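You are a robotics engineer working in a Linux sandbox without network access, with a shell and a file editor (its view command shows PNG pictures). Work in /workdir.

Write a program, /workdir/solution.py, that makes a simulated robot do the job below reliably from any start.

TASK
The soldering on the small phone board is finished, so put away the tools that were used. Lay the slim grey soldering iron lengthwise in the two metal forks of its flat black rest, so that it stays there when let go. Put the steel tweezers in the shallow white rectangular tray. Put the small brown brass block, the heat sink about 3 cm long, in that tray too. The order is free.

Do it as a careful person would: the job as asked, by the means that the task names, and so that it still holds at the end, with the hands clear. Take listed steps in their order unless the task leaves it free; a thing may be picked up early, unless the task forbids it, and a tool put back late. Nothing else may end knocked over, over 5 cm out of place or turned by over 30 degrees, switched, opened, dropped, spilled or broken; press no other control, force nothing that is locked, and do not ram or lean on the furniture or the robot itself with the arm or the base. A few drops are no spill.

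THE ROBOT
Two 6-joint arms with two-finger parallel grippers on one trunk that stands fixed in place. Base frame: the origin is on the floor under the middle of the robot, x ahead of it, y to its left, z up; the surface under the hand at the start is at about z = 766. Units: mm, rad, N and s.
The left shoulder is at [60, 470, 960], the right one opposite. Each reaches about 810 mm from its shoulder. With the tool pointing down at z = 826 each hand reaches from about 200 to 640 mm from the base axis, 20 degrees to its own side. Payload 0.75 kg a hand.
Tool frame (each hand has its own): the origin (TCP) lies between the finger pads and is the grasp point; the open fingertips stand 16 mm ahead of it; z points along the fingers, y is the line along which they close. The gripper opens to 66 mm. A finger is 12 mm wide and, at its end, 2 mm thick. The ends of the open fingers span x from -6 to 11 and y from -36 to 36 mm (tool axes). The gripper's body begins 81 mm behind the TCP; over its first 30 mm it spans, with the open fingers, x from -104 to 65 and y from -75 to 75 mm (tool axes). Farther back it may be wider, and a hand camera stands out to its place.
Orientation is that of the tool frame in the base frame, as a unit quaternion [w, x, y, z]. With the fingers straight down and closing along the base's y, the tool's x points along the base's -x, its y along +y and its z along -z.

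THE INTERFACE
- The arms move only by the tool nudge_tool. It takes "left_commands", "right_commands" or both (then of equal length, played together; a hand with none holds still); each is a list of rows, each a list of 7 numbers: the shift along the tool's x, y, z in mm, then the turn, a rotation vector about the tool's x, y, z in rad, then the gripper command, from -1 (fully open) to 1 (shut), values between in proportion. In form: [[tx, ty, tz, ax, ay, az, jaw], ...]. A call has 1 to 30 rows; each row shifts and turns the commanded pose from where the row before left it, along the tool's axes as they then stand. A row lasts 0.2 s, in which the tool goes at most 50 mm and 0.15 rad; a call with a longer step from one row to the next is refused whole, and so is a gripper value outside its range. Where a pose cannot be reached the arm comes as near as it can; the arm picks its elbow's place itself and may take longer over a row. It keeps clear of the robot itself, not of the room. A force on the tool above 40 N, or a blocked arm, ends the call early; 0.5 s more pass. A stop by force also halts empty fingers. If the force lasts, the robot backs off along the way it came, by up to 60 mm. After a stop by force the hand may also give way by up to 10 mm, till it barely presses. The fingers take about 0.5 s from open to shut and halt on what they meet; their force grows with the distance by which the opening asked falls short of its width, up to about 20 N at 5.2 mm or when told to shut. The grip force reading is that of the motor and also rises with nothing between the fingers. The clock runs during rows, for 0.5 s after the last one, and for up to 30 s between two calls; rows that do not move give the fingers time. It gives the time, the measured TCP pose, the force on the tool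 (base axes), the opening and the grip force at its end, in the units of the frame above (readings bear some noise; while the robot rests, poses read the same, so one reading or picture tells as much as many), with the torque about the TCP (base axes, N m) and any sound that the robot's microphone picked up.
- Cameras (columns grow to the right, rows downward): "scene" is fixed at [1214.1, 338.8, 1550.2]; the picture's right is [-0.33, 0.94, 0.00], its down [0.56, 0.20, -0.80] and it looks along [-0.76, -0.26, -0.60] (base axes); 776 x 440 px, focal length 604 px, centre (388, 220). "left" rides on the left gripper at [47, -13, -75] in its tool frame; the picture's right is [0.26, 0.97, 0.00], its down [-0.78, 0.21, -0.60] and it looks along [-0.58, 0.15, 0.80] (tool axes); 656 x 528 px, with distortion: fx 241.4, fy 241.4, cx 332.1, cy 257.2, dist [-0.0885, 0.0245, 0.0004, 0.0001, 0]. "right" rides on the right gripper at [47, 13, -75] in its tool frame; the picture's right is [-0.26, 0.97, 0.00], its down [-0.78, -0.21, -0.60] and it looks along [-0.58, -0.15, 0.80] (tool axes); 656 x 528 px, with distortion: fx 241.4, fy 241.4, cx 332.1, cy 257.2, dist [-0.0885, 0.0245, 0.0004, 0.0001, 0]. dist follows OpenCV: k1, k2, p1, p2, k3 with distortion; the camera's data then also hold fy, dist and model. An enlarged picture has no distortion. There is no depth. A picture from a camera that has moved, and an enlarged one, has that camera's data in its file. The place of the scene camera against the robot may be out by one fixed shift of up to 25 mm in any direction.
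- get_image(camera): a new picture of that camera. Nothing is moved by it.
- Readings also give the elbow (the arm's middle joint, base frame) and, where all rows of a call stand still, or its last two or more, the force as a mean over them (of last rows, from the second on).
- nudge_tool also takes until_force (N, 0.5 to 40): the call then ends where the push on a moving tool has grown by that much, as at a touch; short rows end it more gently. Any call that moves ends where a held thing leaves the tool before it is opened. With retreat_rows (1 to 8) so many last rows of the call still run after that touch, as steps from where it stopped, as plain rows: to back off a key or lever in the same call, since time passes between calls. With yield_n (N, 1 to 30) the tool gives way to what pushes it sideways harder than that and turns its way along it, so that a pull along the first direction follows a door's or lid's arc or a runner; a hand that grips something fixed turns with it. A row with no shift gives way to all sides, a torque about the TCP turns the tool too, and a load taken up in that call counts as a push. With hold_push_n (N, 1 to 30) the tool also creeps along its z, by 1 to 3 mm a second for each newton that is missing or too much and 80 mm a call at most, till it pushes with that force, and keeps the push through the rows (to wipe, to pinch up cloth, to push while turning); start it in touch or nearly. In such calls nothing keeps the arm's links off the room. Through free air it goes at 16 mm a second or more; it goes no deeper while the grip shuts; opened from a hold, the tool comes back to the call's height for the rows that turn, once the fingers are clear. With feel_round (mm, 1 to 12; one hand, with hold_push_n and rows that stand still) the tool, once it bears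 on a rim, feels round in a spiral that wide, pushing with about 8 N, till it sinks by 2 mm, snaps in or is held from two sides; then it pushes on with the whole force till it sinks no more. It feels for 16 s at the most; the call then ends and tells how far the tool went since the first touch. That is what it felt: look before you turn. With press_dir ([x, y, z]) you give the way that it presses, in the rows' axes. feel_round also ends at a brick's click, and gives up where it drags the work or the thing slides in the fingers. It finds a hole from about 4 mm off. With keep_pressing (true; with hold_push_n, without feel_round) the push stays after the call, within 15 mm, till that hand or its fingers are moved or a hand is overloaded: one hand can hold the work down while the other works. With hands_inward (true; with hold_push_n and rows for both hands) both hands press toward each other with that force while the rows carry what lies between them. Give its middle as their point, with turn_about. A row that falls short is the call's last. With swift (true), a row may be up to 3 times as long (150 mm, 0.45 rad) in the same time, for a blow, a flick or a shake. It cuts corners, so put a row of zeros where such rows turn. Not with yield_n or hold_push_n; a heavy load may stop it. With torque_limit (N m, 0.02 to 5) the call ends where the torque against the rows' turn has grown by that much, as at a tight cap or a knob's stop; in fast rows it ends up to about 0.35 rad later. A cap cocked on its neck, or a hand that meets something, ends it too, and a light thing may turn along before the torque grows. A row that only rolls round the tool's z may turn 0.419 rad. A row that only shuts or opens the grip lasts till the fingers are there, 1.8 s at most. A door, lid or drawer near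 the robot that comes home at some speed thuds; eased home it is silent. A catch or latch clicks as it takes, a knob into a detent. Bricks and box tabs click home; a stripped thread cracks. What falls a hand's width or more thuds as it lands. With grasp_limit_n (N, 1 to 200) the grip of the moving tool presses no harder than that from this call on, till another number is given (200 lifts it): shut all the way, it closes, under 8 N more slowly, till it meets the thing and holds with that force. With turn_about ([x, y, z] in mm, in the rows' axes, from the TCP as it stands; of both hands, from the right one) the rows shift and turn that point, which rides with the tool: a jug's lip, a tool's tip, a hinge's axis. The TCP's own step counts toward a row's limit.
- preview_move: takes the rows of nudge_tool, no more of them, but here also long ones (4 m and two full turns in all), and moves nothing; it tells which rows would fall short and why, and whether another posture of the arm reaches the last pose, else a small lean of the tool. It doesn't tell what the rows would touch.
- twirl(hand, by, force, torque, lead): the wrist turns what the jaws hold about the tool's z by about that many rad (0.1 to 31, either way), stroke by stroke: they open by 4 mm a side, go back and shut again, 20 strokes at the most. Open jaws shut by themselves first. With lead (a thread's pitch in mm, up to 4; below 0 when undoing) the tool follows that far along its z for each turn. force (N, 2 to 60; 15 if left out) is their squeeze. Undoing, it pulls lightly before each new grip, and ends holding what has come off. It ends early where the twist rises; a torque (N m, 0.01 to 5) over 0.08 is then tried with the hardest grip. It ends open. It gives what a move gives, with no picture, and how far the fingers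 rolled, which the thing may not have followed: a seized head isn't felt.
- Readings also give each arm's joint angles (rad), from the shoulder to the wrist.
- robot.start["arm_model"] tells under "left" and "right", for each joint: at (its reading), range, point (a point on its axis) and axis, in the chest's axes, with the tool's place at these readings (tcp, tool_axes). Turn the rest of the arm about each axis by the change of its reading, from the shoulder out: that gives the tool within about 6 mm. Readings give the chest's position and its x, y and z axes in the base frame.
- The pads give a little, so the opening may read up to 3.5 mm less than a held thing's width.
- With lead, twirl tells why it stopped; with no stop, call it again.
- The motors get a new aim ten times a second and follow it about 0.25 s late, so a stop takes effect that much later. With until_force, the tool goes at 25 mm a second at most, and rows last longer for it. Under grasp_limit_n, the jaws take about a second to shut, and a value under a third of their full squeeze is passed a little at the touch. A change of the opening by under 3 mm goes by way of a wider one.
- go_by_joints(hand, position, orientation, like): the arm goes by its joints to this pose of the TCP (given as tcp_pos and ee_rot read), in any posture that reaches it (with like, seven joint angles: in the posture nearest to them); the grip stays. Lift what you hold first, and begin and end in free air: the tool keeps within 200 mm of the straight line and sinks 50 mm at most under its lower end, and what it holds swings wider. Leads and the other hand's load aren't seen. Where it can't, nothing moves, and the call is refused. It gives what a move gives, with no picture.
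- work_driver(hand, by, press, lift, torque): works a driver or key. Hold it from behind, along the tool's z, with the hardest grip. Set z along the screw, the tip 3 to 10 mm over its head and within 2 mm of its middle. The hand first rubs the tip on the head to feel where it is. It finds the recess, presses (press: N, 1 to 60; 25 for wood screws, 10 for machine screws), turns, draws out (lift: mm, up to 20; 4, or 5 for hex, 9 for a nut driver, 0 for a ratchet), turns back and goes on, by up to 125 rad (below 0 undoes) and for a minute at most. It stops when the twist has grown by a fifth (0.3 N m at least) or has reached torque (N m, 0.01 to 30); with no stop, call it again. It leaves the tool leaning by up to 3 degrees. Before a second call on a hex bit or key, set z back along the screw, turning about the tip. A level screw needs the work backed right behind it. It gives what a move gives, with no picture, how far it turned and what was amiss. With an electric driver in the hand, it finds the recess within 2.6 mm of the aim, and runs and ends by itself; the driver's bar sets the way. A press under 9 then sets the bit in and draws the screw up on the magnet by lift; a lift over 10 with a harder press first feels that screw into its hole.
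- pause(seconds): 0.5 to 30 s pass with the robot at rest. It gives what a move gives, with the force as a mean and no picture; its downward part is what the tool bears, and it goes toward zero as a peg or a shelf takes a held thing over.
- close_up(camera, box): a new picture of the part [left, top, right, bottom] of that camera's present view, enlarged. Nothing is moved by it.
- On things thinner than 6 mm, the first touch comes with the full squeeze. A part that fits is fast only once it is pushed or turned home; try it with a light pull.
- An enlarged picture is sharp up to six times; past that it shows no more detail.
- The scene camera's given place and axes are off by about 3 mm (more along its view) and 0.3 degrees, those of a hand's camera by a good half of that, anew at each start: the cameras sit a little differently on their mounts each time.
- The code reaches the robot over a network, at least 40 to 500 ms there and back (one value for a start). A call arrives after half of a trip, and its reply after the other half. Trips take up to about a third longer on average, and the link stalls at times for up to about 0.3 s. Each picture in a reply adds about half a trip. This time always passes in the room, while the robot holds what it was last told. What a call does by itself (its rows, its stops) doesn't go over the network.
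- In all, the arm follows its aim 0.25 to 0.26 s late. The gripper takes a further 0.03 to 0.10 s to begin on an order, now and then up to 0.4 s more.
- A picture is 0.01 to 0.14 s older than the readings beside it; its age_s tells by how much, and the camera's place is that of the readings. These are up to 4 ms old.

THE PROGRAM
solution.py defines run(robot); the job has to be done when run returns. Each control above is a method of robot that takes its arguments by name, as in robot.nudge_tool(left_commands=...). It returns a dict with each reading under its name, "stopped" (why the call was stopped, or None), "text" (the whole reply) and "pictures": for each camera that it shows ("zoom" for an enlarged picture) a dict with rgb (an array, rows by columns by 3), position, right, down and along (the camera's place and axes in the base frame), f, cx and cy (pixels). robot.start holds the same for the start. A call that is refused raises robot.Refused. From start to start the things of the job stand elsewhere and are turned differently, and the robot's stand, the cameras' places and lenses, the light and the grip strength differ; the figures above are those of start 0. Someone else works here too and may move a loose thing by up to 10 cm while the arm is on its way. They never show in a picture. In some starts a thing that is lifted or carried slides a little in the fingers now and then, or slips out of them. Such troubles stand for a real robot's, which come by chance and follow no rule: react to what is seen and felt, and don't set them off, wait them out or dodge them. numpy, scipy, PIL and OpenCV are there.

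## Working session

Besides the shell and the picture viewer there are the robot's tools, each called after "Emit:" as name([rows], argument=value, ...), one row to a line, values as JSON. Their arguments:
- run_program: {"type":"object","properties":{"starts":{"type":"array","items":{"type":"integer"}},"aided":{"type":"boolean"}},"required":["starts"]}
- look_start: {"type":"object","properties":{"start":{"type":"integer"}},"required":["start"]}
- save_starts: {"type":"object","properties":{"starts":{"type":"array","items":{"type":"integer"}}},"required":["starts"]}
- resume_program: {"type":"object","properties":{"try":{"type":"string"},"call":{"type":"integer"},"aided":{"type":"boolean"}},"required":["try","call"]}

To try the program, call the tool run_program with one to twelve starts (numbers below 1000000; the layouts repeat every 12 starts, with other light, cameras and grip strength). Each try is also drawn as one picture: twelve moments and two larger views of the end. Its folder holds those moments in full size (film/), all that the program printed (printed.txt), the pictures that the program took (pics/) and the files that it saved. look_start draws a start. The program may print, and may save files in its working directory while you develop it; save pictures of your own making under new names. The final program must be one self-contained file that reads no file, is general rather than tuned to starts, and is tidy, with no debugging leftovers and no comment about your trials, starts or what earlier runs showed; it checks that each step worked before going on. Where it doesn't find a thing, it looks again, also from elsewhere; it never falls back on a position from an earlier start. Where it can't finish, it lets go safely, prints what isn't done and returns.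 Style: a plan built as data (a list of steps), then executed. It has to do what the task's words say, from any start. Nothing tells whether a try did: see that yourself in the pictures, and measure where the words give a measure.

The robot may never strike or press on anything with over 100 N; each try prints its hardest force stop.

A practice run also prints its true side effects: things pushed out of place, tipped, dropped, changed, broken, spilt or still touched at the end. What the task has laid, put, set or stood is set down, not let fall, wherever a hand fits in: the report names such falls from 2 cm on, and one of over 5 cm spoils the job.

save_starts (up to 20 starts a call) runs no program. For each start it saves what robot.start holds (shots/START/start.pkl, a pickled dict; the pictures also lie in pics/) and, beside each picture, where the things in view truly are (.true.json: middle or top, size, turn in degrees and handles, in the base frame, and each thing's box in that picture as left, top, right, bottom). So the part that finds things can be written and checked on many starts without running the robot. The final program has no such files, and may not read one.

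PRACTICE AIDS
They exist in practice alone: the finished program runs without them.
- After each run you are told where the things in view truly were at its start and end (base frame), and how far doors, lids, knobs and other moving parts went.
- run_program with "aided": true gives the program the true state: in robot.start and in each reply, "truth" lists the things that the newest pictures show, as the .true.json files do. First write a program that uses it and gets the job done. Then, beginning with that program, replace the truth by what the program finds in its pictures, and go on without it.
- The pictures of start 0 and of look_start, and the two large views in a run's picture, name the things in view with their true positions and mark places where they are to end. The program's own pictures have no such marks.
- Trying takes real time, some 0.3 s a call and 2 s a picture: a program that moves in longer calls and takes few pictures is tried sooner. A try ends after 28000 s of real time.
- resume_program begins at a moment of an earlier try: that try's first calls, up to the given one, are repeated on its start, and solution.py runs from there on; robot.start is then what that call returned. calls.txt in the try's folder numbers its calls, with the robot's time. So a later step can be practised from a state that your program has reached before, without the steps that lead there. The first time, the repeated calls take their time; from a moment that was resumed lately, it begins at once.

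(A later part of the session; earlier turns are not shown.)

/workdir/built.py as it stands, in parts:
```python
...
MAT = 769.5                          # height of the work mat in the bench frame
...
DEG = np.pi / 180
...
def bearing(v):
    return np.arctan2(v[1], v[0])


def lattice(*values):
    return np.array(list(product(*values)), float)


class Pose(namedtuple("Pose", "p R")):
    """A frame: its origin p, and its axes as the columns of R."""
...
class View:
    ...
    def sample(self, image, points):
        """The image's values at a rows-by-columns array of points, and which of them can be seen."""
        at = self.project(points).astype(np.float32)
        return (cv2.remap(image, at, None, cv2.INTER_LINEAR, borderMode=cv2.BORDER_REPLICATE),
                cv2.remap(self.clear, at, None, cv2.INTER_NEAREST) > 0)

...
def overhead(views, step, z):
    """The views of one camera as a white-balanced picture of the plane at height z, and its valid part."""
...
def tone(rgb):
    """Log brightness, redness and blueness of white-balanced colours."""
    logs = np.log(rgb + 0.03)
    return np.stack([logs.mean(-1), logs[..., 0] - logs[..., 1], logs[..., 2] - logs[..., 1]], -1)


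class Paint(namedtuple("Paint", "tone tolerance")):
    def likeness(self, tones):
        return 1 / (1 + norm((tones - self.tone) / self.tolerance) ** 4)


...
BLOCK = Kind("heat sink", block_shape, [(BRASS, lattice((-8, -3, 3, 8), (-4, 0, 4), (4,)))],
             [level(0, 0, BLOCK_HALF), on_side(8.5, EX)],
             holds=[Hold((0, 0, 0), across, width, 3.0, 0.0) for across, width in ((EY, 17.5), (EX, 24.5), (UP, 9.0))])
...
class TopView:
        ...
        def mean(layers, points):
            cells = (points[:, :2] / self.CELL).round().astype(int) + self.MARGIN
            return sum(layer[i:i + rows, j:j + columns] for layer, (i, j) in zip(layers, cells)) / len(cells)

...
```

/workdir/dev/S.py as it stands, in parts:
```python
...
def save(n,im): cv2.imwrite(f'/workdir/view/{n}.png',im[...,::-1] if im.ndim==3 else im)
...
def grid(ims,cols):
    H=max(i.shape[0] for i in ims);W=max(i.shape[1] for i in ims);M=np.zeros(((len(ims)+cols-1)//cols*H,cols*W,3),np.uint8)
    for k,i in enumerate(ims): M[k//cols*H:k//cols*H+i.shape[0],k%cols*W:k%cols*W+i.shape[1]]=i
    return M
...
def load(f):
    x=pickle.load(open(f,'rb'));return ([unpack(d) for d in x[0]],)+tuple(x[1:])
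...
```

```bash
cd /workdir && cat src/55_plan.py; cat dev/devtail.py; cat dev/build.py; cat dev/ed.py
```

```text
# ---------------------------------------------------------------- where to grip, and where to set down

Grasp = namedtuple("Grasp", "arm hold tool")           # tool: the tool's pose in the thing's frame
OPEN_BY, RELEASE_BY = 15.0, 8.0                        # how much wider than the thing the fingers come and go


def finger_points(opening):
    points = np.array([(x, opening / 2 + y, z) for z in (16, 12, 7, 0, -10, -22) for y in (0, 3.3 - 0.13 * z)
                       for x in np.linspace(-4.1 + 0.18 * z, 13.3 - 0.3 * z, 5)])
    return np.vstack([points, points * (1, -1, 1)])


def distance(points, kind, pose):
    """How near the points come to a thing; below 0 where they are inside one of its boxes."""
    points = pose.inverse()(points)[:, None]
    if not kind.boxes:
        return norm(points - kind.points[::9]).min() - 1.5
    low, high = np.transpose(kind.boxes, (1, 0, 2))
    return np.maximum(low - points, points - high).max(-1).min()


def crowding(room):
    """The cost of leaving the fingers only so much room."""
    return 0.3 * max(0, 6 - room) ** 2 if room > -0.5 else np.inf


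def posture(arm, tool):
    """The cost of a tool pose: for the arm's strain, for leaning, and for bringing the gripper's body low."""
    headroom = tool(np.vstack(BODY))[:, 2].min() - MAT
    if headroom < 24:
        return np.inf
    lean = np.arccos(np.clip(-tool.R[2, 2], -1, 1))
    return arm.strain(tool.moved(-arm.offset)) + (lean / 0.3) ** 2 + (max(0, 55 - headroom) / 15) ** 2


def ways_to_grip(kind, pose):
    """Tool poses that put the pads on a thing, each with its cost and its hold."""
    leans = np.arange(-20, 26 if kind.rolls else 46, 5) * DEG
    skews = np.array([0, -7, 7, -14, 14]) * DEG
    for hold, side, lean, skew in product(kind.holds, (1, -1), leans, skews):
        across, point = side * pose.R @ hold.across, pose(hold.point)
        if abs(across[2]) < 0.6:
            yaw = bearing(across) - np.pi / 2 + (0 if kind.rolls else skew)
            axes = pointing(yaw, lean)
            tool = Pose(point - axes @ PAD, axes)
            tool = tool.raised(point[2] - hold.depth - tool(TIP_CORNERS)[:, 2].min())
            if kind.rolls:
                tool = tool.swung(point, skew * pose.R[:, 0]).raised(6 * abs(skew))
            yield hold.cost + abs(skew) * (6 if kind.rolls else 20), hold, tool


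def seat_in_forks():
    """The iron's pose in the rest's frame: its barrel in the low fork, its steel shaft in the high one."""
    shaft = 56.0
    return level(*(FORK_SEATS[1] + (-shaft, 0, iron_radius(shaft))))


def berths_in_forks(pose, outline, others):
    """Poses in the rest's frame for the iron, each with its cost."""
    return [(0.0, seat_in_forks() @ Pose(0 * UP, turn(roll * DEG * EX))) for roll in range(-40, 41, 4)]


def lies_in_forks(kind, pose):
    """Whether the iron, at this pose in the rest's frame, lies on the seats of both forks."""
    if pose.R[0, 0] < 0.95 or abs(pose.R[2, 0]) > 2.2 * DEG:
        return False
    spots = (FORK_SEATS[:, 0] - pose.p[0]) / pose.R[0, 0]
    off = pose(np.outer(spots, EX)) - FORK_SEATS - np.outer(iron_radius(spots), UP)
    return 48 < spots[1] < 75 and (abs(off) < (1, FORK_GAP + 1, 4)).all()


def berths_in_tray(pose, outline, others):
    """Poses in the tray's frame for a thing that now has this one, each with a cost for the lack of room round it."""
    up = np.eye(3)[abs(pose.R[2]).argmax()]
    up = pose.R @ up * np.sign(pose.R[2] @ up)
    flat = turn(unit(np.cross(up, UP)) * np.arccos(min(up[2], 1))) @ pose.R
    outline = outline @ flat.T
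    height = TRAY_FLOOR - outline[:, 2].min()
    outline = outline[outline[:, 2] + height < TRAY_RIM + 3, :2].astype(np.float32)
    outline = along(ring(cv2.convexHull(outline)[:, 0]), 3.0)[0]
    taken = KDTree(np.vstack([others[:, :2], (999, 999)]))
    berths = []
    for yaw in wrap(np.arange(0, 2 * np.pi, 3 / norm(outline).max())):
        points = outline @ turn(yaw * UP)[:2, :2].T
        low, high = -TRAY_INSIDE - points.min(0), TRAY_INSIDE - points.max(0)
        if (low < high).all():
            spots = lattice(np.linspace(low[0], high[0], 25), np.linspace(low[1], high[1], 15))
            room = np.minimum(np.minimum(spots - low, high - spots).min(1),
                              taken.query(spots[:, None] + points)[0].min(1) - 1.5)
            if room.max() > 0:
                berths.append((30 / (1 + room.max()) + 0.4 * abs(yaw),
                               level(*spots[room.argmax()], height, yaw) @ Pose(0 * UP, flat)))
    return berths


def lies_in_tray(kind, pose):
    """Whether a thing, at this pose in the tray's frame, lies on the floor within the walls."""
    points = pose(kind.points)
    return (abs(points[:, :2]) < TRAY_INSIDE + 2).all() and pose.p[2] < TRAY_RIM - 1




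# ======== development only
import pickle, time, traceback
np.set_printoptions(suppress=True, precision=2, linewidth=200)
_D = dict(f=None, ims=[], n=0, clock=0, calls=0, truth={}, t0=time.time())
def LOG(*a, quiet=0):
    if _D['f'] is None: _D['f'] = open('log.txt', 'w')
    def c(x):
        if isinstance(x, Pose): return f"{x.p}@{bearing(x.R[:,0])/DEG:.1f},{x.R[2,:2]/DEG}"
        if isinstance(x, (list, tuple)): return '(' + ' '.join(map(c, x)) + ')'
        if isinstance(x, (float, np.floating)): return f"{x:.3f}".rstrip('0')
        return str(x)
    print(f"{_D['calls']} {_D['clock']:.0f}s", *map(c, a), file=_D['f'], flush=True)
def POSE(arm, t):
    r = arm.reading(t)
    return f"{t.p} yaw {bearing(t.R[:,1])/DEG-90:.0f} z {t.R[:,2]} span {norm(arm.wrist(r)-arm.shoulder):.0f} q {arm.joints(r)[0]}"
def _pack(v):
    return dict(rgb=cv2.imencode('.png', v.rgb)[1], clear=cv2.imencode('.png', v.clear)[1], pose=tuple(v.pose), focal=v.focal, centre=v.centre, dist=v.dist, white=v.white)
def SAVE(name, x):
    _D['n'] += 1
    pickle.dump(([_pack(v) for v in x[0]],) + tuple(x[1:]), open(f"{name}{_D['calls']:03d}.pkl", 'wb'))
def SHOW(text, views, shape, pose):
    row = []
    if not text.startswith('find'): SAVE(text.replace(' ', '_')[:14] + '_', (views, text, tuple(pose)))
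    for view in views[:2]:
        u = view.project(pose(shape(pose.inverse()(view.pose.p))[0]))
        lo = np.maximum(u.min(0) - 40, 0); hi = np.minimum(u.max(0) + 40, view.rgb.shape[1::-1])
        if (hi - lo).min() < 20: lo, hi = np.zeros(2), np.array(view.rgb.shape[1::-1], float)
        k = ((400, 260) / (hi - lo)).min(); lo = (lo + hi) / 2 - np.array((200, 130)) / k
        im = cv2.warpAffine((255 * (view.rgb / 255.) ** .75).astype(np.uint8), np.array([[k, 0, -k * lo[0]], [0, k, -k * lo[1]]]), (400, 260))
        for a in ((u - lo) * k)[::2]: cv2.circle(im, tuple((a.clip(-1e4, 1e4) * 4).round().astype(int).tolist()), 3, (255, 0, 0), -1, cv2.LINE_AA, 2)
        row.append(im)
    while len(row) < 2: row.append(np.zeros((260, 400, 3), np.uint8))
    im = np.hstack(row); cv2.putText(im, f"{_D['calls']} {text}", (4, 14), 0, .5, (255, 255, 0), 1)
    cv2.imwrite(f"show{len(_D['ims']):03d}_{_D['calls']}.jpg", im[..., ::-1]); _D['ims'].append(0)
def _slim(r):
    r = dict(r); r['pictures'] = {c: {**p, 'rgb': cv2.imencode('.png', np.ascontiguousarray(p['rgb'], np.uint8))[1]} for c, p in (r.get('pictures') or {}).items()}
    return r
class _Spy:
    def __init__(s, r): s.r = r; s.start = r.start; s.Refused = r.Refused
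    def __getattr__(s, n):
        def f(**k):
            r = getattr(s.r, n)(**k); _D['calls'] += 1; _D['clock'] = r.get('clock', _D['clock'])
            if _D['calls'] < 32: _D.setdefault('rec', [('start', {}, _slim(s.start))]).append((n, k, _slim(r)))
            for h in ('left', 'right'):
                if h + '_commands' in k and norm(np.array(r[h + '_ft_force'])) > 32: LOG('    force', r[h + '_ft_force'])
            for t in r.get('truth') or []:
                if t['name'] in ('soldering iron', 'iron rest', 'steel tweezers', 'parts tray', 'brass heat sink'):
                    key = t['name'], 'top' in t; v = [*t.get('centre', t.get('top')), t.get('yaw')]
                    if _D['truth'].get(key) != v: LOG('    TRUTH', t['name'], v); _D['truth'][key] = v
            return r
        return f
_run = run
def run(robot):
    try: _run(_Spy(robot))
    except Exception: LOG(traceback.format_exc()); raise
    finally: pickle.dump(_D['rec'], open('rec.pkl', 'wb')); LOG('END real', time.time() - _D['t0'], 'cpu', time.process_time())
import glob,sys
s=''.join(open(f).read() for f in sorted(glob.glob('/workdir/src/*.py')))
if sys.argv[1:]==['final']: s=''.join(l for l in s.splitlines(True) if not l.rstrip().endswith('#DEV'))
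else: s+=open('/workdir/dev/devtail.py').read()
compile(s,'solution.py','exec');open('/workdir/solution.py','w').write(s);print(len(s.splitlines()),'lines')
def sub(f,a,b):
    f='/workdir/src/'+[x for x in __import__('os').listdir('/workdir/src') if x.startswith(f)][0] if f[0].isdigit() else f
    s=open(f).read(); assert s.count(a)==1,(f,a,s.count(a)); open(f,'w').write(s.replace(a,b))
def between(f,a,b,new):
    f='/workdir/src/'+[x for x in __import__('os').listdir('/workdir/src') if x.startswith(f)][0] if f[0].isdigit() else f
    s=open(f).read(); assert s.count(a)==1,(f,a,s.count(a)); i=s.index(a); j=s.index(b,i+1); open(f,'w').write(s[:i]+new+s[j:])
```

```bash
cd /workdir && cat src/60_work.py
```

```text
# ---------------------------------------------------------------- looking

class Eyes:
    """Takes the pictures and keeps track of where the things are."""

    STATIONS = {"left": ((380, 140, 950, 0), (500, 130, 940, 15)), "right": ((360, -70, 950, 0), (440, -70, 940, 15))}
    SEEN = 0.4                                          # the least support with which a thing counts as seen

    def __init__(self, robot, arms):
        self.robot, self.arms = robot, arms
        self.scene = View(robot.start["pictures"]["scene"])
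        self.bench, self.views, self.tops, self.places = None, [], [], {}

    def close_up(self, camera, whole, box):
        return CloseUp(self.robot.close_up(camera=camera, box=[float(v) for v in box])["pictures"]["zoom"], whole)

    def scene_part(self, corner, zoom):
        size = np.array(self.scene.rgb.shape[1::-1])
        corner = np.clip(corner, 0, size - size / zoom)
        view = self.close_up("scene", self.scene, [*corner, *(corner + size / zoom)])
        for arm in self.arms:
            tool = arm.tool
            for part in finger_parts(arm.opening, False):
                view.hide(tool(part))
        return view

    def scene_tiles(self):
        size = np.array(self.scene.rgb.shape[1::-1])
        corners = self.scene.project(lattice((280, 720), (-230, 340), (MAT,))).clip(0, size)
        spans = zip(corners.min(0), corners.max(0), size / 3)
        return [self.scene_part(corner, 3) for corner in
                lattice(*(np.linspace(a, b - tile, int((b - a - 5) / (tile - 4)) + 1) for a, b, tile in spans))]

    def scene_around(self, points):
        size, at = np.array(self.scene.rgb.shape[1::-1]), self.scene.project(points)
        zoom = np.clip((size / (np.ptp(at, axis=0) + 24)).min(), 1, 5)
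        return self.scene_part((at.min(0) + at.max(0) - size / zoom) / 2, zoom)

    def hand_views(self, arm, enlarged=False):
        """What a hand's camera shows, posed by the arm's readings, with the fingers left out."""
        tool = arm.tool
        views = [View(self.robot.get_image(camera=arm.name)["pictures"][arm.name])]
        views[0].pose = tool @ arm.mount
        if enlarged:
            height, width = views[0].rgb.shape[:2]
            views.append(self.close_up(arm.name, views[0], [width / 4, 0, width * 3 / 4, height / 2]))
        return views

    @staticmethod
    def mask(arm, views):
        for view, part in product(views, finger_parts(arm.opening, True)):
            view.hide((view.pose @ arm.mount.inverse())(part))

    def locate(self, arm, view):
        """Locate a hand's view on the map, and let the arm learn from it."""
        covariance = self.bench.locate(view, 7)
        if covariance is None:
            covariance = self.bench.locate(view, 25)
        LOG("  locate", arm.name, arm.read.p, None if covariance is None else ((view.pose @ arm.mount.inverse() - arm.tool) * [1, 1, 1, 57, 57, 57], np.sqrt(np.diag(covariance))[:3]), quiet=1)  #DEV
        if covariance is not None:
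            arm.fixes.append(Fix(arm.read, view.pose, covariance))
        view.pose = arm.tool @ arm.mount

    def survey(self, shift=0.0):
        """Picture the whole bench: with the scene camera while the arms are out of its way, then from both hands."""
        for arm in self.arms:
            arm.park()
        tiles, shots = self.scene_tiles(), []
        for arm in self.arms:
            for x, y, z, lean in self.STATIONS[arm.name]:
                arm.move(Pose(np.array([x - abs(shift) / 2, y + arm.side * shift, z]), pointing(0, lean * DEG)))
                shots.append((arm, arm.read, self.hand_views(arm, enlarged=True)))
            arm.park()
        if self.bench is None:
            self.calibrate(shots)
        for arm, _, views in shots:
            self.mask(arm, views)
        self.views = tiles + [view for *_, views in shots for view in views]
        if self.bench is None:
            self.draw_map(tiles, [views[0] for *_, views in shots])
        for arm, read, (view, _) in shots:
            covariance = self.bench.locate(view, 7)
            LOG("  survey", arm.name, read.p, None if covariance is None else ((view.pose @ arm.mount.inverse() - read) * [1, 1, 1, 57, 57, 57], np.sqrt(np.diag(covariance))[:3]), quiet=1)  #DEV
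            if covariance is not None:
                arm.fixes.append(Fix(read, view.pose, covariance))
                arm.offset = arm.error(read)
        self.tops = [TopView(tiles)] + [TopView(views) for *_, views in shots]
        for kind in list(self.places):
            with suppress(Moved):
                self.confirm(kind, self.views, doubt=2.0)
        SAVE("survey", (self.views, len(tiles)))  #DEV

    def calibrate(self, shots):
        for arm, _, (view, _) in shots:
            view.pose = arm.mount
        for arm in self.arms:
            arm.calibrate([view for owner, _, views in shots if owner is arm for view in views])
        for arm, read, (view, _) in shots:
            view.pose = read @ arm.mount

    def draw_map(self, tiles, views):
        """Make the bench map. Its scale comes roughly from the hands' heights, then from things of known size."""
        def rescale(factor):
            scaled = bench.rescale(factor)
            for view in views:
                view.pose = scaled(view.pose)

        bench, heights = Bench(tiles), {view: view.pose.p[2] - MAT for view in views}
        located = [view for view in views if bench.locate(view, 35) is not None]
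        if len(located) < 2:
            raise Setback("the hands' pictures do not match the scene camera's")
        bench.settle(located)
        located += [view for view in views if view not in located and bench.locate(view, 50) is not None]
        LOG("scale", len(located), np.array([heights[view] / (view.pose.p[2] - MAT) for view in located]) * 100)  #DEV
        rescale(np.mean([heights[view] / (view.pose.p[2] - MAT) for view in located]))
        tops, sizes = [TopView([view]) for view in located], []
        for kind in (TRAY, REST):
            if pose := detect(kind, tops, self.views):
                sizes.append(best(fit(kind.shape, pose, self.views, (9, 9, 6, 0.1, 0.1, 0.1), reach, stretch=0.015)
                                  for reach in (1.0, 2.5)).scale)
        LOG("scale", sizes)  #DEV
        rescale(1 / np.mean(sizes or 1))
        self.bench = bench

    def screens(self, kind):
        return [(other, pose) for other, pose in self.places.items() if other.boxes and other is not kind]

    def find(self, kind):
        """Find a thing in the last survey, or else in new ones from other places."""
        for shift in (0, 70, 140):
            if shift:
                self.survey(shift)
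            pose = detect(kind, self.tops, self.views, self.screens(kind))
            if pose:
                self.places[kind] = pose
                SHOW("find " + kind.name, [v for v in self.views if v.sees(pose.p[None])[0]][::2], kind.shape, pose)  #DEV
                return
        raise Setback(f"the {kind.name} is nowhere to be seen")

    def find_from(self, arm, kind):
        """Find a thing with the scene camera and this hand's, without moving the hand."""
        tiles, views = self.scene_tiles(), self.look(arm)[:1]
        pose = detect(kind, [TopView(tiles), TopView(views)], tiles + views)
        if not pose:
            raise Setback(f"the {kind.name} is not to be seen from here")
        self.places[kind] = pose

    def look(self, arm, *kinds):
        """A view from the hand, and one from the scene camera of the hand's load and of these things."""
        views = self.hand_views(arm)
        self.mask(arm, views)
        self.locate(arm, views[0])
        points = [self.places[kind](kind.points) for kind in kinds]
        if arm.load:
            points.append((arm.tool @ arm.grip)(arm.load.points))
        return views + [self.scene_around(np.vstack(points))]

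    def confirm(self, kind, views, doubt=1.0):
        """See that a thing is still about where it was, and measure its place anew."""
        freedom = np.array([2, 2, 1, 1e-3 if kind.rolls else 0.01, 0.01, 2 / kind.radius]) * doubt
        found = best(fit(kind.shape, self.places[kind], views, freedom, reach * doubt, screens=self.screens(kind))
                     for reach in (1.2, 2.5))
        LOG("confirm", kind.name, round(found.support, 2), (found.pose - self.places[kind]) * [1, 1, 1, 57, 57, 57], found.pose.p)  #DEV
        SHOW("confirm %s %.2f" % (kind.name, found.support), views, kind.shape, found.pose)  #DEV
        if found.support < self.SEEN:
            del self.places[kind]
            raise Moved(f"the {kind.name} is not where it was")
        self.places[kind] = found.pose
        return found.pose

    def inspect(self, arm, views):
        """See that the hand still has its load, and measure how it sits in the fingers."""
        tool, kind = arm.tool, arm.load
        freedom = (5, 0.7, 4, 0.01, 0.15, 3 / kind.radius)
        slips = [np.array([x, 0, z, 0, pitch, 0]) for x, z, pitch in
                 ((0, 0, 0), (-6, 0, 0), (6, 0, 0), (0, 4, 0), (0, 0, -0.15), (0, 0, 0.15))]
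        fits = [fit(kind.gripped, tool @ arm.grip.moved(slip), views, freedom, 2.5, tool.R, self.screens(kind))
                for slip in slips]
        found = best(fits) if best(fits).support > fits[0].support + 0.02 else fits[0]
        LOG("inspect", kind.name, [round(f.support, 2) for f in fits], (tool.inverse() @ found.pose - arm.grip) * [1, 1, 1, 57, 57, 57], found.pose.p, "opening", arm.opening)  #DEV
        SHOW("inspect %s %.2f" % (kind.name, found.support), views, kind.gripped, found.pose)  #DEV
        if found.support < 0.3:
            raise Setback("it is not to be seen in the fingers")
        arm.grip = tool.inverse() @ found.pose


# ---------------------------------------------------------------- the steps of a job

# A job: the thing, its home, the berths that it may take there, the test that it lies well,
# and how high above the mat it is carried.
Job = namedtuple("Job", "thing home berths lies_well height")


class Worker:
    """The steps that a job is made of. Each raises a Setback when it sees that it did not work."""

    def __init__(self, robot):
        self.arms = [Arm(robot, "left"), Arm(robot, "right")]
        self.eyes = Eyes(robot, self.arms)
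        self.places = self.eyes.places
        self.grasp = self.berth = None
        self.tried = Counter()

    def holds(self, job):
        return any(arm.load is job.thing for arm in self.arms)

    def knows(self, job):
        return job.thing in self.places and job.home in self.places

    def done(self, job):
        return self.knows(job) and job.lies_well(job.thing, self.places[job.home].inverse() @ self.places[job.thing])

    def berths(self, job, pose, outline):
        home = self.places[job.home].inverse()
        others = [(home @ place)(kind.points) for kind, place in self.places.items()
                  if kind.holds and kind is not job.thing]
        return job.berths(home @ pose, outline, np.vstack(others + [np.zeros((0, 3))]))

    def best_berth(self, job, berths, grasp):
        """The berth that suits this grasp best, with its cost."""
        home, fingers = self.places[job.home], grasp.tool(finger_points(grasp.hold.width + RELEASE_BY))
        least, chosen = np.inf, None
        for cost, berth in berths:
            cost += posture(grasp.arm, home @ berth @ grasp.tool)
            if cost < least:
                cost += crowding(distance((home @ berth)(fingers) + 4 * UP, job.home, home))
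            if cost < least:
                least, chosen = cost, berth
        return least, chosen

    def look_round(self, job):
        self.eyes.survey()

    def find(self, job):
        for kind in (job.home, job.thing):
            if kind not in self.places:
                self.eyes.find(kind)

    def choose_grasp(self, job):
        """Take the hand and the grip that are easiest both where the thing lies and where it is to go."""
        pose, options = self.places[job.thing], []
        others = [item for item in self.places.items() if item[0] is not job.thing]
        for (cost, hold, tool), arm in product(ways_to_grip(job.thing, pose), self.arms):
            cost += posture(arm, tool) + self.tried[job.thing, arm, hold.point, hold.width]
            if cost < np.inf:
                fingers = tool(finger_points(hold.width + OPEN_BY)) + 2 * UP
                cost += crowding(min(distance(fingers, kind, place) for kind, place in others))
                options.append((cost, Grasp(arm, hold, pose.inverse() @ tool)))
        berths = sorted(self.berths(job, pose, job.thing.points), key=lambda berth: berth[0])[:24]
        least, self.grasp = np.inf, None
        for cost, grasp in sorted(options, key=lambda option: option[0]):
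            if cost < least:
                cost += self.best_berth(job, berths, grasp)[0]
            if cost < least:
                least, self.grasp = cost, grasp
        if self.grasp is None:
            raise Setback(f"no hand can bring it to the {job.home.name}")
        arm, hold, _ = self.grasp
        self.tried[job.thing, arm, hold.point, hold.width] += 1
        LOG("grasp", self.grasp.arm.name, self.grasp.hold, least, POSE(self.grasp.arm, pose @ self.grasp.tool))  #DEV

    def approach(self, job):
        """Bring the open fingers down round the thing, by stages, looking again at each."""
        arm, hold, tool = self.grasp
        for other in set(self.arms) - {arm}:
            other.park()
        arm.travel((self.places[job.thing] @ tool).raised(70))
        arm.open(hold.width + OPEN_BY)
        for height, pace, within in ((40, 15, 3.0), (17, 8, 1.2), (4, 5, 1.0)):
            arm.move((self.places[job.thing] @ tool).raised(height), pace, within, strokes=4)
            self.eyes.confirm(job.thing, self.eyes.look(arm, job.thing))
        arm.move(self.places[job.thing] @ tool, 3, 0.8, strokes=3)

    def take(self, job):
        """Shut the fingers, lift the thing a little and see how it is held."""
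        arm, hold, _ = self.grasp
        LOG("at grasp", arm.tool - self.places[job.thing] @ self.grasp.tool)  #DEV
        grip = arm.tool.inverse() @ self.places[job.thing]
        arm.open(0, rows=8)
        LOG("closed", arm.opening)  #DEV
        if not 0.5 < arm.opening < hold.width + 5:
            arm.open(hold.width + RELEASE_BY, rows=4)
            raise Setback("the fingers missed it")
        arm.load, arm.grip, arm.gap = job.thing, Pose(grip.p - grip(hold.point) * EY, grip.R), arm.opening
        arm.move(arm.tool.raised(14), 4, 4.0)
        self.eyes.inspect(arm, self.eyes.look(arm))

    def hover(self, job, *poses):
        """Carry the thing, at its height, over each of these poses in turn."""
        arm = self.grasp.arm
        for pose in (arm.tool @ arm.grip, *poses):
            arm.move(pose.raised(max(0, MAT + job.height - pose.p[2])) @ arm.grip.inverse(), 16, 4.0)

    def follow(self, job):
        """Draw back with the thing in the hand, and look for where its home has gone."""
        self.hover(job, self.places[job.thing])
        self.eyes.find_from(self.grasp.arm, job.home)

    def carry(self, job):
        """Choose the berth for the thing as it is held, and bring it over that."""
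        arm, hold, _ = self.grasp
        fingers = arm.grip.inverse()(finger_points(hold.width + RELEASE_BY))
        berths = self.berths(job, arm.tool @ arm.grip, np.vstack([job.thing.points, fingers]))
        cost, self.berth = self.best_berth(job, berths, Grasp(arm, hold, arm.grip.inverse()))
        if cost == np.inf:
            raise Setback("there is no room for it, held as it is")
        LOG("berth", cost, self.berth.p, bearing(self.berth.R[:, 0]) / DEG, POSE(arm, self.places[job.home] @ self.berth @ arm.grip.inverse()))  #DEV
        self.hover(job, self.places[job.home] @ self.berth)

    def set_down(self, job):
        """Lower the thing into its berth by stages, looking before each at its home and at how it is held."""
        arm = self.grasp.arm
        for height, pace, strokes in ((20 if job.thing.rolls else 14, 6, 4), (4, 4, 3), (0, 3, 3)):
            views = self.eyes.look(arm, job.home)
            self.eyes.inspect(arm, views)
            goal = self.eyes.confirm(job.home, views) @ self.berth
            arm.move(goal.raised(height) @ arm.grip.inverse(), pace, 1.1, strokes)
        LOG("at berth", arm.tool @ arm.grip - goal)  #DEV

    def let_go(self, job):
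        arm, hold, _ = self.grasp
        self.places[job.thing], arm.load = arm.tool @ arm.grip, None
        arm.open(hold.width + RELEASE_BY, rows=8)
        arm.move(arm.tool.raised(40), 7, 5.0)

    def put_back(self, job):
        """Set the thing down where it was taken from."""
        arm, place = self.grasp.arm, self.places[job.thing]
        with suppress(Setback):
            self.hover(job, place)
        with suppress(Setback):
            for height, pace in ((5, 6), (0, 3)):
                if arm.load:
                    arm.move(place.raised(height) @ arm.grip.inverse(), pace, 1.5, strokes=3)
        if arm.load:
            self.let_go(job)

    def check(self, job):
        """See that the thing has stayed in its home."""
        self.judge(job, self.eyes.look(self.grasp.arm, job.home, job.thing))

    def review(self, job):
        """See, with the hands clear, that the thing is still in its home."""
        for arm in self.arms:
            arm.park()
        self.judge(job, [self.eyes.scene_around(self.places[job.home](job.home.points * 1.2))])

    def judge(self, job, views):
        self.eyes.confirm(job.home, views)
        self.eyes.confirm(job.thing, views, doubt=2.0)
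        LOG("check", self.done(job), self.places[job.home].inverse() @ self.places[job.thing])  #DEV
        if not self.done(job):
            raise Setback(f"it does not lie well in the {job.home.name}")


# ---------------------------------------------------------------- the plan

JOBS = [Job(IRON, REST, berths_in_forks, lies_in_forks, 70),
        Job(TWEEZERS, TRAY, berths_in_tray, lies_in_tray, 30),
        Job(BLOCK, TRAY, berths_in_tray, lies_in_tray, 38)]
FETCH = [Worker.choose_grasp, Worker.approach, Worker.take]
PLACE = [Worker.carry, Worker.set_down, Worker.let_go, Worker.check]
PATIENCE = 5                                            # setbacks after which a job is given up


def steps(jobs, actions):
    return [(action, job) for job in jobs for action in actions]


def make_plan(worker, jobs, setback):
    """The steps to take next, as a list of (action, job); none when the work is over."""
    held = [job for job in JOBS if worker.holds(job)]
    if held and held[0] in jobs and isinstance(setback, Moved):
        return steps(held, [Worker.follow, *PLACE, Worker.review])
    if setback or not all(map(worker.knows, jobs)):
        return steps(held, [Worker.put_back]) + steps(jobs[:1], [Worker.look_round]) + steps(jobs, [Worker.find])
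    pending = [job for job in jobs if not worker.done(job)]
    return pending and steps(pending, FETCH + PLACE) + steps(jobs, [Worker.review])


def execute(worker, plan, setbacks):
    """Take the plan's steps. Gives the setback that ended it early, if any."""
    for action, job in plan:
        try:
            LOG("STEP", action.__name__, job.thing.name)  #DEV
            action(worker, job)
        except Setback as setback:
            print(f"Setback with the {job.thing.name}, at {action.__name__}: {setback}")
            LOG("SETBACK", str(setback))  #DEV
            setbacks[job] += 1
            return setback
    return None


def run(robot):
    worker, setbacks, setback = Worker(robot), Counter(), None
    while plan := make_plan(worker, [job for job in JOBS if setbacks[job] < PATIENCE], setback):
        setback = execute(worker, plan, setbacks)
    for arm in worker.arms:
        with suppress(Setback):
            arm.park()
    for job in JOBS:
        print("Done:" if worker.done(job) else "NOT done:", f"the {job.thing.name} into the {job.home.name}")
```

```bash
cd /workdir && cat dev/S.py dev/t24.py dev/t23.py; ls; ls runs 2>/dev/null | tail; du -sh /workdir; df -h /workdir | tail -1
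```

```text
import glob,pickle,json,time,sys,os
exec(compile(''.join(open(f).read() for f in sorted(glob.glob('/workdir/src/*.py'))),'/workdir/built.py','exec'))
open('/workdir/built.py','w').write(''.join(open(f).read() for f in sorted(glob.glob('/workdir/src/*.py'))))
np.set_printoptions(suppress=True,precision=2,linewidth=190)
def save(n,im): cv2.imwrite(f'/workdir/view/{n}.png',im[...,::-1] if im.ndim==3 else im)
def qm(q):
    from scipy.spatial.transform import Rotation as Rot
    return Rot.from_quat([q[1],q[2],q[3],q[0]]).as_matrix()
def grid(ims,cols):
    H=max(i.shape[0] for i in ims);W=max(i.shape[1] for i in ims);M=np.zeros(((len(ims)+cols-1)//cols*H,cols*W,3),np.uint8)
    for k,i in enumerate(ims): M[k//cols*H:k//cols*H+i.shape[0],k%cols*W:k%cols*W+i.shape[1]]=i
    return M
def truth(s):
    seen={}
    for c in ['scene','left','right']:
        for t in json.load(open(f'/workdir/shots/{s}/pics/000_{c}.true.json'))['things']:
            seen.setdefault((t['name'],'top' in t),t)
    return seen
def overlay(view,items,size=520,pad=8,gamma=.7):
    U=[view.project(p(s*sh(p.inverse()(view.pose.p)/s)[0])) for sh,p,s in items]
    lo=np.vstack(U).min(0)-pad;hi=np.vstack(U).max(0)+pad
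    lo=np.maximum(lo,0);hi=np.minimum(hi,view.rgb.shape[1::-1])
    if (hi-lo).min()<5: return np.zeros((5,5,3),np.uint8)
    k=size/(hi-lo).max();M=np.array([[k,0,-k*lo[0]],[0,k,-k*lo[1]]])
    im=cv2.warpAffine((255*(view.rgb/255.)**gamma).astype(np.uint8),M,tuple(((hi-lo)*k).astype(int)),flags=cv2.INTER_CUBIC)
    for u,c in zip(U,((255,0,0),(0,255,0),(255,0,255),(255,255,0))):
        for a in (u-lo)*k: cv2.circle(im,tuple((a.clip(-1e4,1e4)*4).round().astype(int).tolist()),3,c,-1,cv2.LINE_AA,2)
    return im
def LOG(*a,quiet=0):
    def c(x):
        if isinstance(x, Pose): return f"{x.p}@{bearing(x.R[:,0])/DEG:.1f},{x.R[2,:2]/DEG}"
        if isinstance(x, (list, tuple)): return '(' + ' '.join(map(c, x)) + ')'
        if isinstance(x, (float, np.floating)): return f"{x:.3f}".rstrip('0')
        return str(x)
    print(*map(c,a))
def unpack(d):
    v=View.__new__(View);v.__dict__.update(d);v.rgb=cv2.imdecode(d['rgb'],-1);v.clear=cv2.imdecode(d['clear'],-1);v.pose=Pose(*d['pose']);return v
def load(f):
    x=pickle.load(open(f,'rb'));return ([unpack(d) for d in x[0]],)+tuple(x[1:])
def SHOW(*a): pass
def SAVE(*a): pass
def POSE(arm, t):
    r = arm.reading(t)
    return f"{t.p} yaw {bearing(t.R[:,1])/DEG-90:.0f} z {t.R[:,2]} span {norm(arm.wrist(r)-arm.shoulder):.0f} q {arm.joints(r)[0]}"
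class Replay:
    class Refused(Exception): pass
    def __init__(s,d):
        s.rec=pickle.load(open(d+'/rec.pkl','rb'))
        for _,_,r in s.rec:
            for p in r['pictures'].values(): p['rgb']=cv2.imdecode(p['rgb'],-1)
        s.start=s.rec[0][2]; s.i=1; s.truth={}
        for _,_,r in s.rec:
            for t in r.get('truth') or []: s.truth.setdefault((t['name'],'top' in t),t)
    def nudge_tool(s,**k):
        if s.i<len(s.rec) and s.rec[s.i][0]=='nudge_tool' and list(k)[0] in s.rec[s.i][1]: s.i+=1
        return s.rec[s.i-1][2]
    def pic(s,n):
        while s.rec[s.i][0]!=n: s.i+=1
        s.i+=1; return s.rec[s.i-1][2]
    def get_image(s,**k): return s.pic('get_image')
    def close_up(s,**k): return s.pic('close_up')
NAMES={'soldering iron':'soldering iron','iron rest':'iron rest','tweezers':'steel tweezers','tray':'parts tray','heat sink':'brass heat sink'}
import S
from S import *
def tops_of(views,n): return [TopView(views[:n])]+[TopView(views[i:i+2]) for i in range(n,len(views),2)]
for s in sys.argv[1:]:
    views,n,P=load(f'dev/sv/{s}.pkl'); tops=tops_of(views,n); line=s+' '
    for kind in (IRON,REST,TRAY,TWEEZERS,BLOCK):
        true=Pose(*P[kind.name]); line+=f'| {kind.name[:6]} col {colouring(kind,true,views):.2f} '
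        for stance in kind.stances:
            options=sorted([(sc,p) for top in tops for sc,p in top.candidates(kind,stance,4)],key=lambda o:-o[0])
            near=[norm((p.p-true.p)[:2])<.25*kind.radius+3 and abs(p.R[:,0]@true.R[:,0])>.95 for _,p in options]
            fits=[refit(kind,p,views) for (_,p) in options[:12] if norm((p.p-true.p)[:2])>kind.radius]
            w=lambda f:f.support*min(1,.4+colouring(kind,f.pose,views))
            line+=f'rank {np.flatnonzero(near)[:3].tolist()} '
            if fits:
                f=polish(kind,max(fits,key=w),views); line+=f'{f.support:.2f}/{colouring(kind,f.pose,views):.2f} '+(f'{f.pose.p[:2].round().astype(int).tolist()} ' if kind in (TWEEZERS,BLOCK) else '')
    print(line.replace(', ',','),flush=True)
import S
from S import *
S.LOG=lambda *a,quiet=0:None
for d in sys.argv[1:]:
    r=Replay(d); w=Worker(r); w.eyes.survey()
    P={}
    for k in (IRON,REST,TRAY,TWEEZERS,BLOCK): P[k.name]=tuple(detect(k,w.eyes.tops,w.eyes.views))
    pk=[dict(rgb=cv2.imencode('.png', v.rgb)[1], clear=cv2.imencode('.png', v.clear)[1], pose=tuple(v.pose), focal=v.focal, centre=v.centre, dist=v.dist, white=v.white) for v in w.eyes.views]
    pickle.dump((pk,len(pk)-8,P),open('dev/sv/'+d.split('start')[1]+'.pkl','wb'))
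    print(d,[(n[:6],p[0].round(0).tolist(),round(bearing(p[1][:,0])/DEG)) for n,p in P.items()])
built.py
dev
pics
runs
shots
solution.py
src
start0
view
008_start22
008_start23
008_start24
008_start25
008_start26
008_start27
008_start28
008_start29
008_start3
008_start5
3.6G	/workdir
/dev/vda        252G  5.0G   77G   7% /
```

View /workdir/start0/pics/000_scene.png

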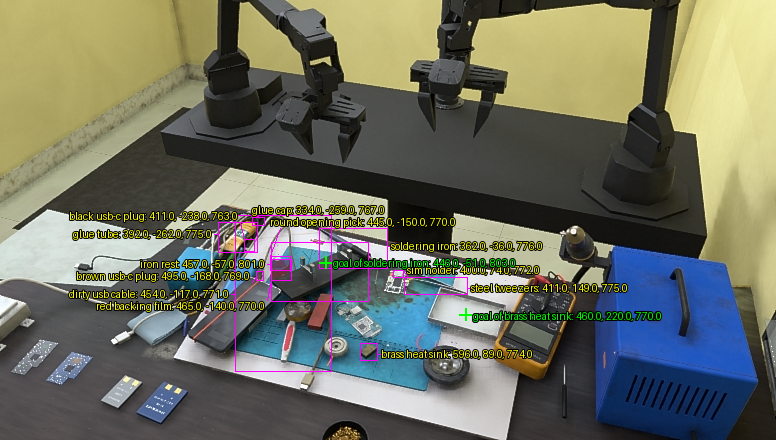

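```bash
cd /workdir && cat > dev/t25.py <<'E'
from S import *
views,n,P=load('dev/sv/22.pkl')
pic,valid=overhead(views[:n],0.5,MAT)
im=(255*np.clip(pic,0,1)**.8).astype(np.uint8)
save('a',im[80:1000,150:1350])
print({k:(v[0].round(),bearing(v[1][:,0])/DEG) for k,v in P.items()})
E
python3 dev/t25.py
```

```text
{'soldering iron': (array([362., -89., 776.]), np.float64(66.98111685420798)), 'iron rest': (array([ 457., -109.,  787.]), np.float64(-27.383916589233692)), 'tray': (array([456., 167., 768.]), np.float64(-90.10543487381605)), 'tweezers': (array([403.,  96., 774.]), np.float64(-97.5523391279934)), 'heat sink': (array([535.,  64., 774.]), np.float64(-92.56704811520014))}
```

View /workdir/view/a.png

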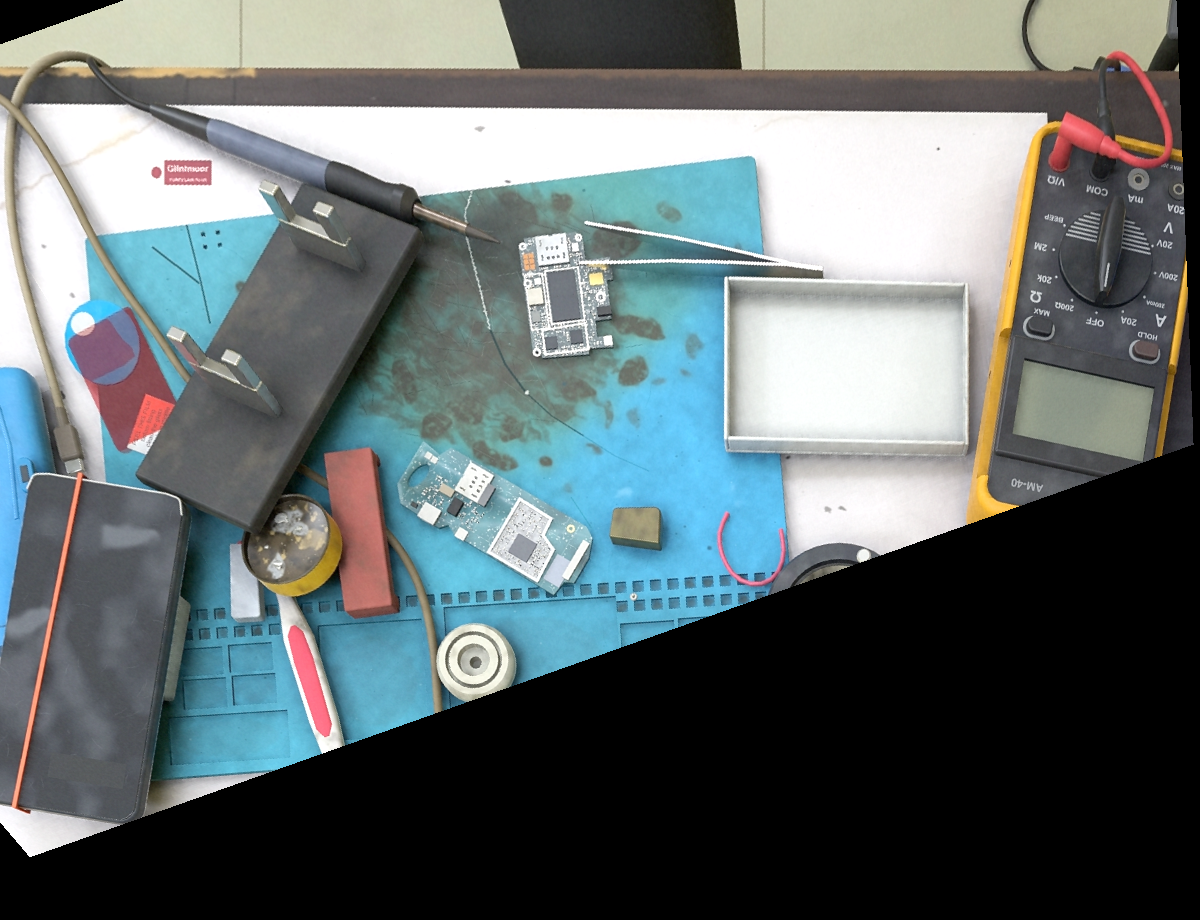

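```bash
cd /workdir && cat > dev/t26.py <<'E'
from S import *
ims=[]
for s in (3,5,20,21,22,23,24,25,26,27,28,29):
    views,n,P=load(f'dev/sv/{s}.pkl')
    for kind in (BLOCK,):
        pose=Pose(*P[kind.name])
        side=np.arange(-50,51,1.0)
        g=(pose.p*(1,1,0)+lattice(side,side,(MAT+1,))).reshape(len(side),len(side),3)
        L=[]
        for view in views:
            rgb,seen=view.sample(view.rgb,g)
            if seen.mean()>.05:
                t=tone(rgb/view.white)
                L.append(np.where(seen,Paint(np.median(t[seen],0),(1.2,.45,.25)).likeness(t),np.nan))
                if seen.mean()>.9 : last=rgb
        print(s,len(L),np.median(t[seen],0))
        bare=np.nanmax(L,0); b2=np.nanmean(L,0)
        im=np.hstack([last,np.repeat((bare*255).astype(np.uint8)[...,None],3,2),np.repeat((b2*255).astype(np.uint8)[...,None],3,2)])
        ims.append(cv2.resize(im,None,fx=1.5,fy=1.5))
save('a',grid(ims,3))
E
python3 dev/t26.py
```

```text
3 8 [-0.6  -0.65  0.15]
5 9 [-0.47 -0.67  0.14]
20 7 [-0.76 -0.38 -0.01]
21 5 [-0.29 -0.02  0.05]
22 10 [-0.38 -0.79  0.2 ]
23 4 [nan nan nan]
24 10 [-0.44 -0.36  0.05]
25 7 [-0.12 -0.01  0.05]
26 7 [-0.03 -0.03  0.04]
27 8 [-0.47 -0.43  0.1 ]
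28 5 [-0.45 -0.24  0.1 ]
29 7 [-0.51 -0.76  0.18]
numpy/_core/fromnumeric.py:3860: RuntimeWarning: Mean of empty slice.
  return _methods._mean(a, axis=axis, dtype=dtype,
numpy/_core/_methods.py:136: RuntimeWarning: invalid value encountered in divide
  ret = um.true_divide(
```

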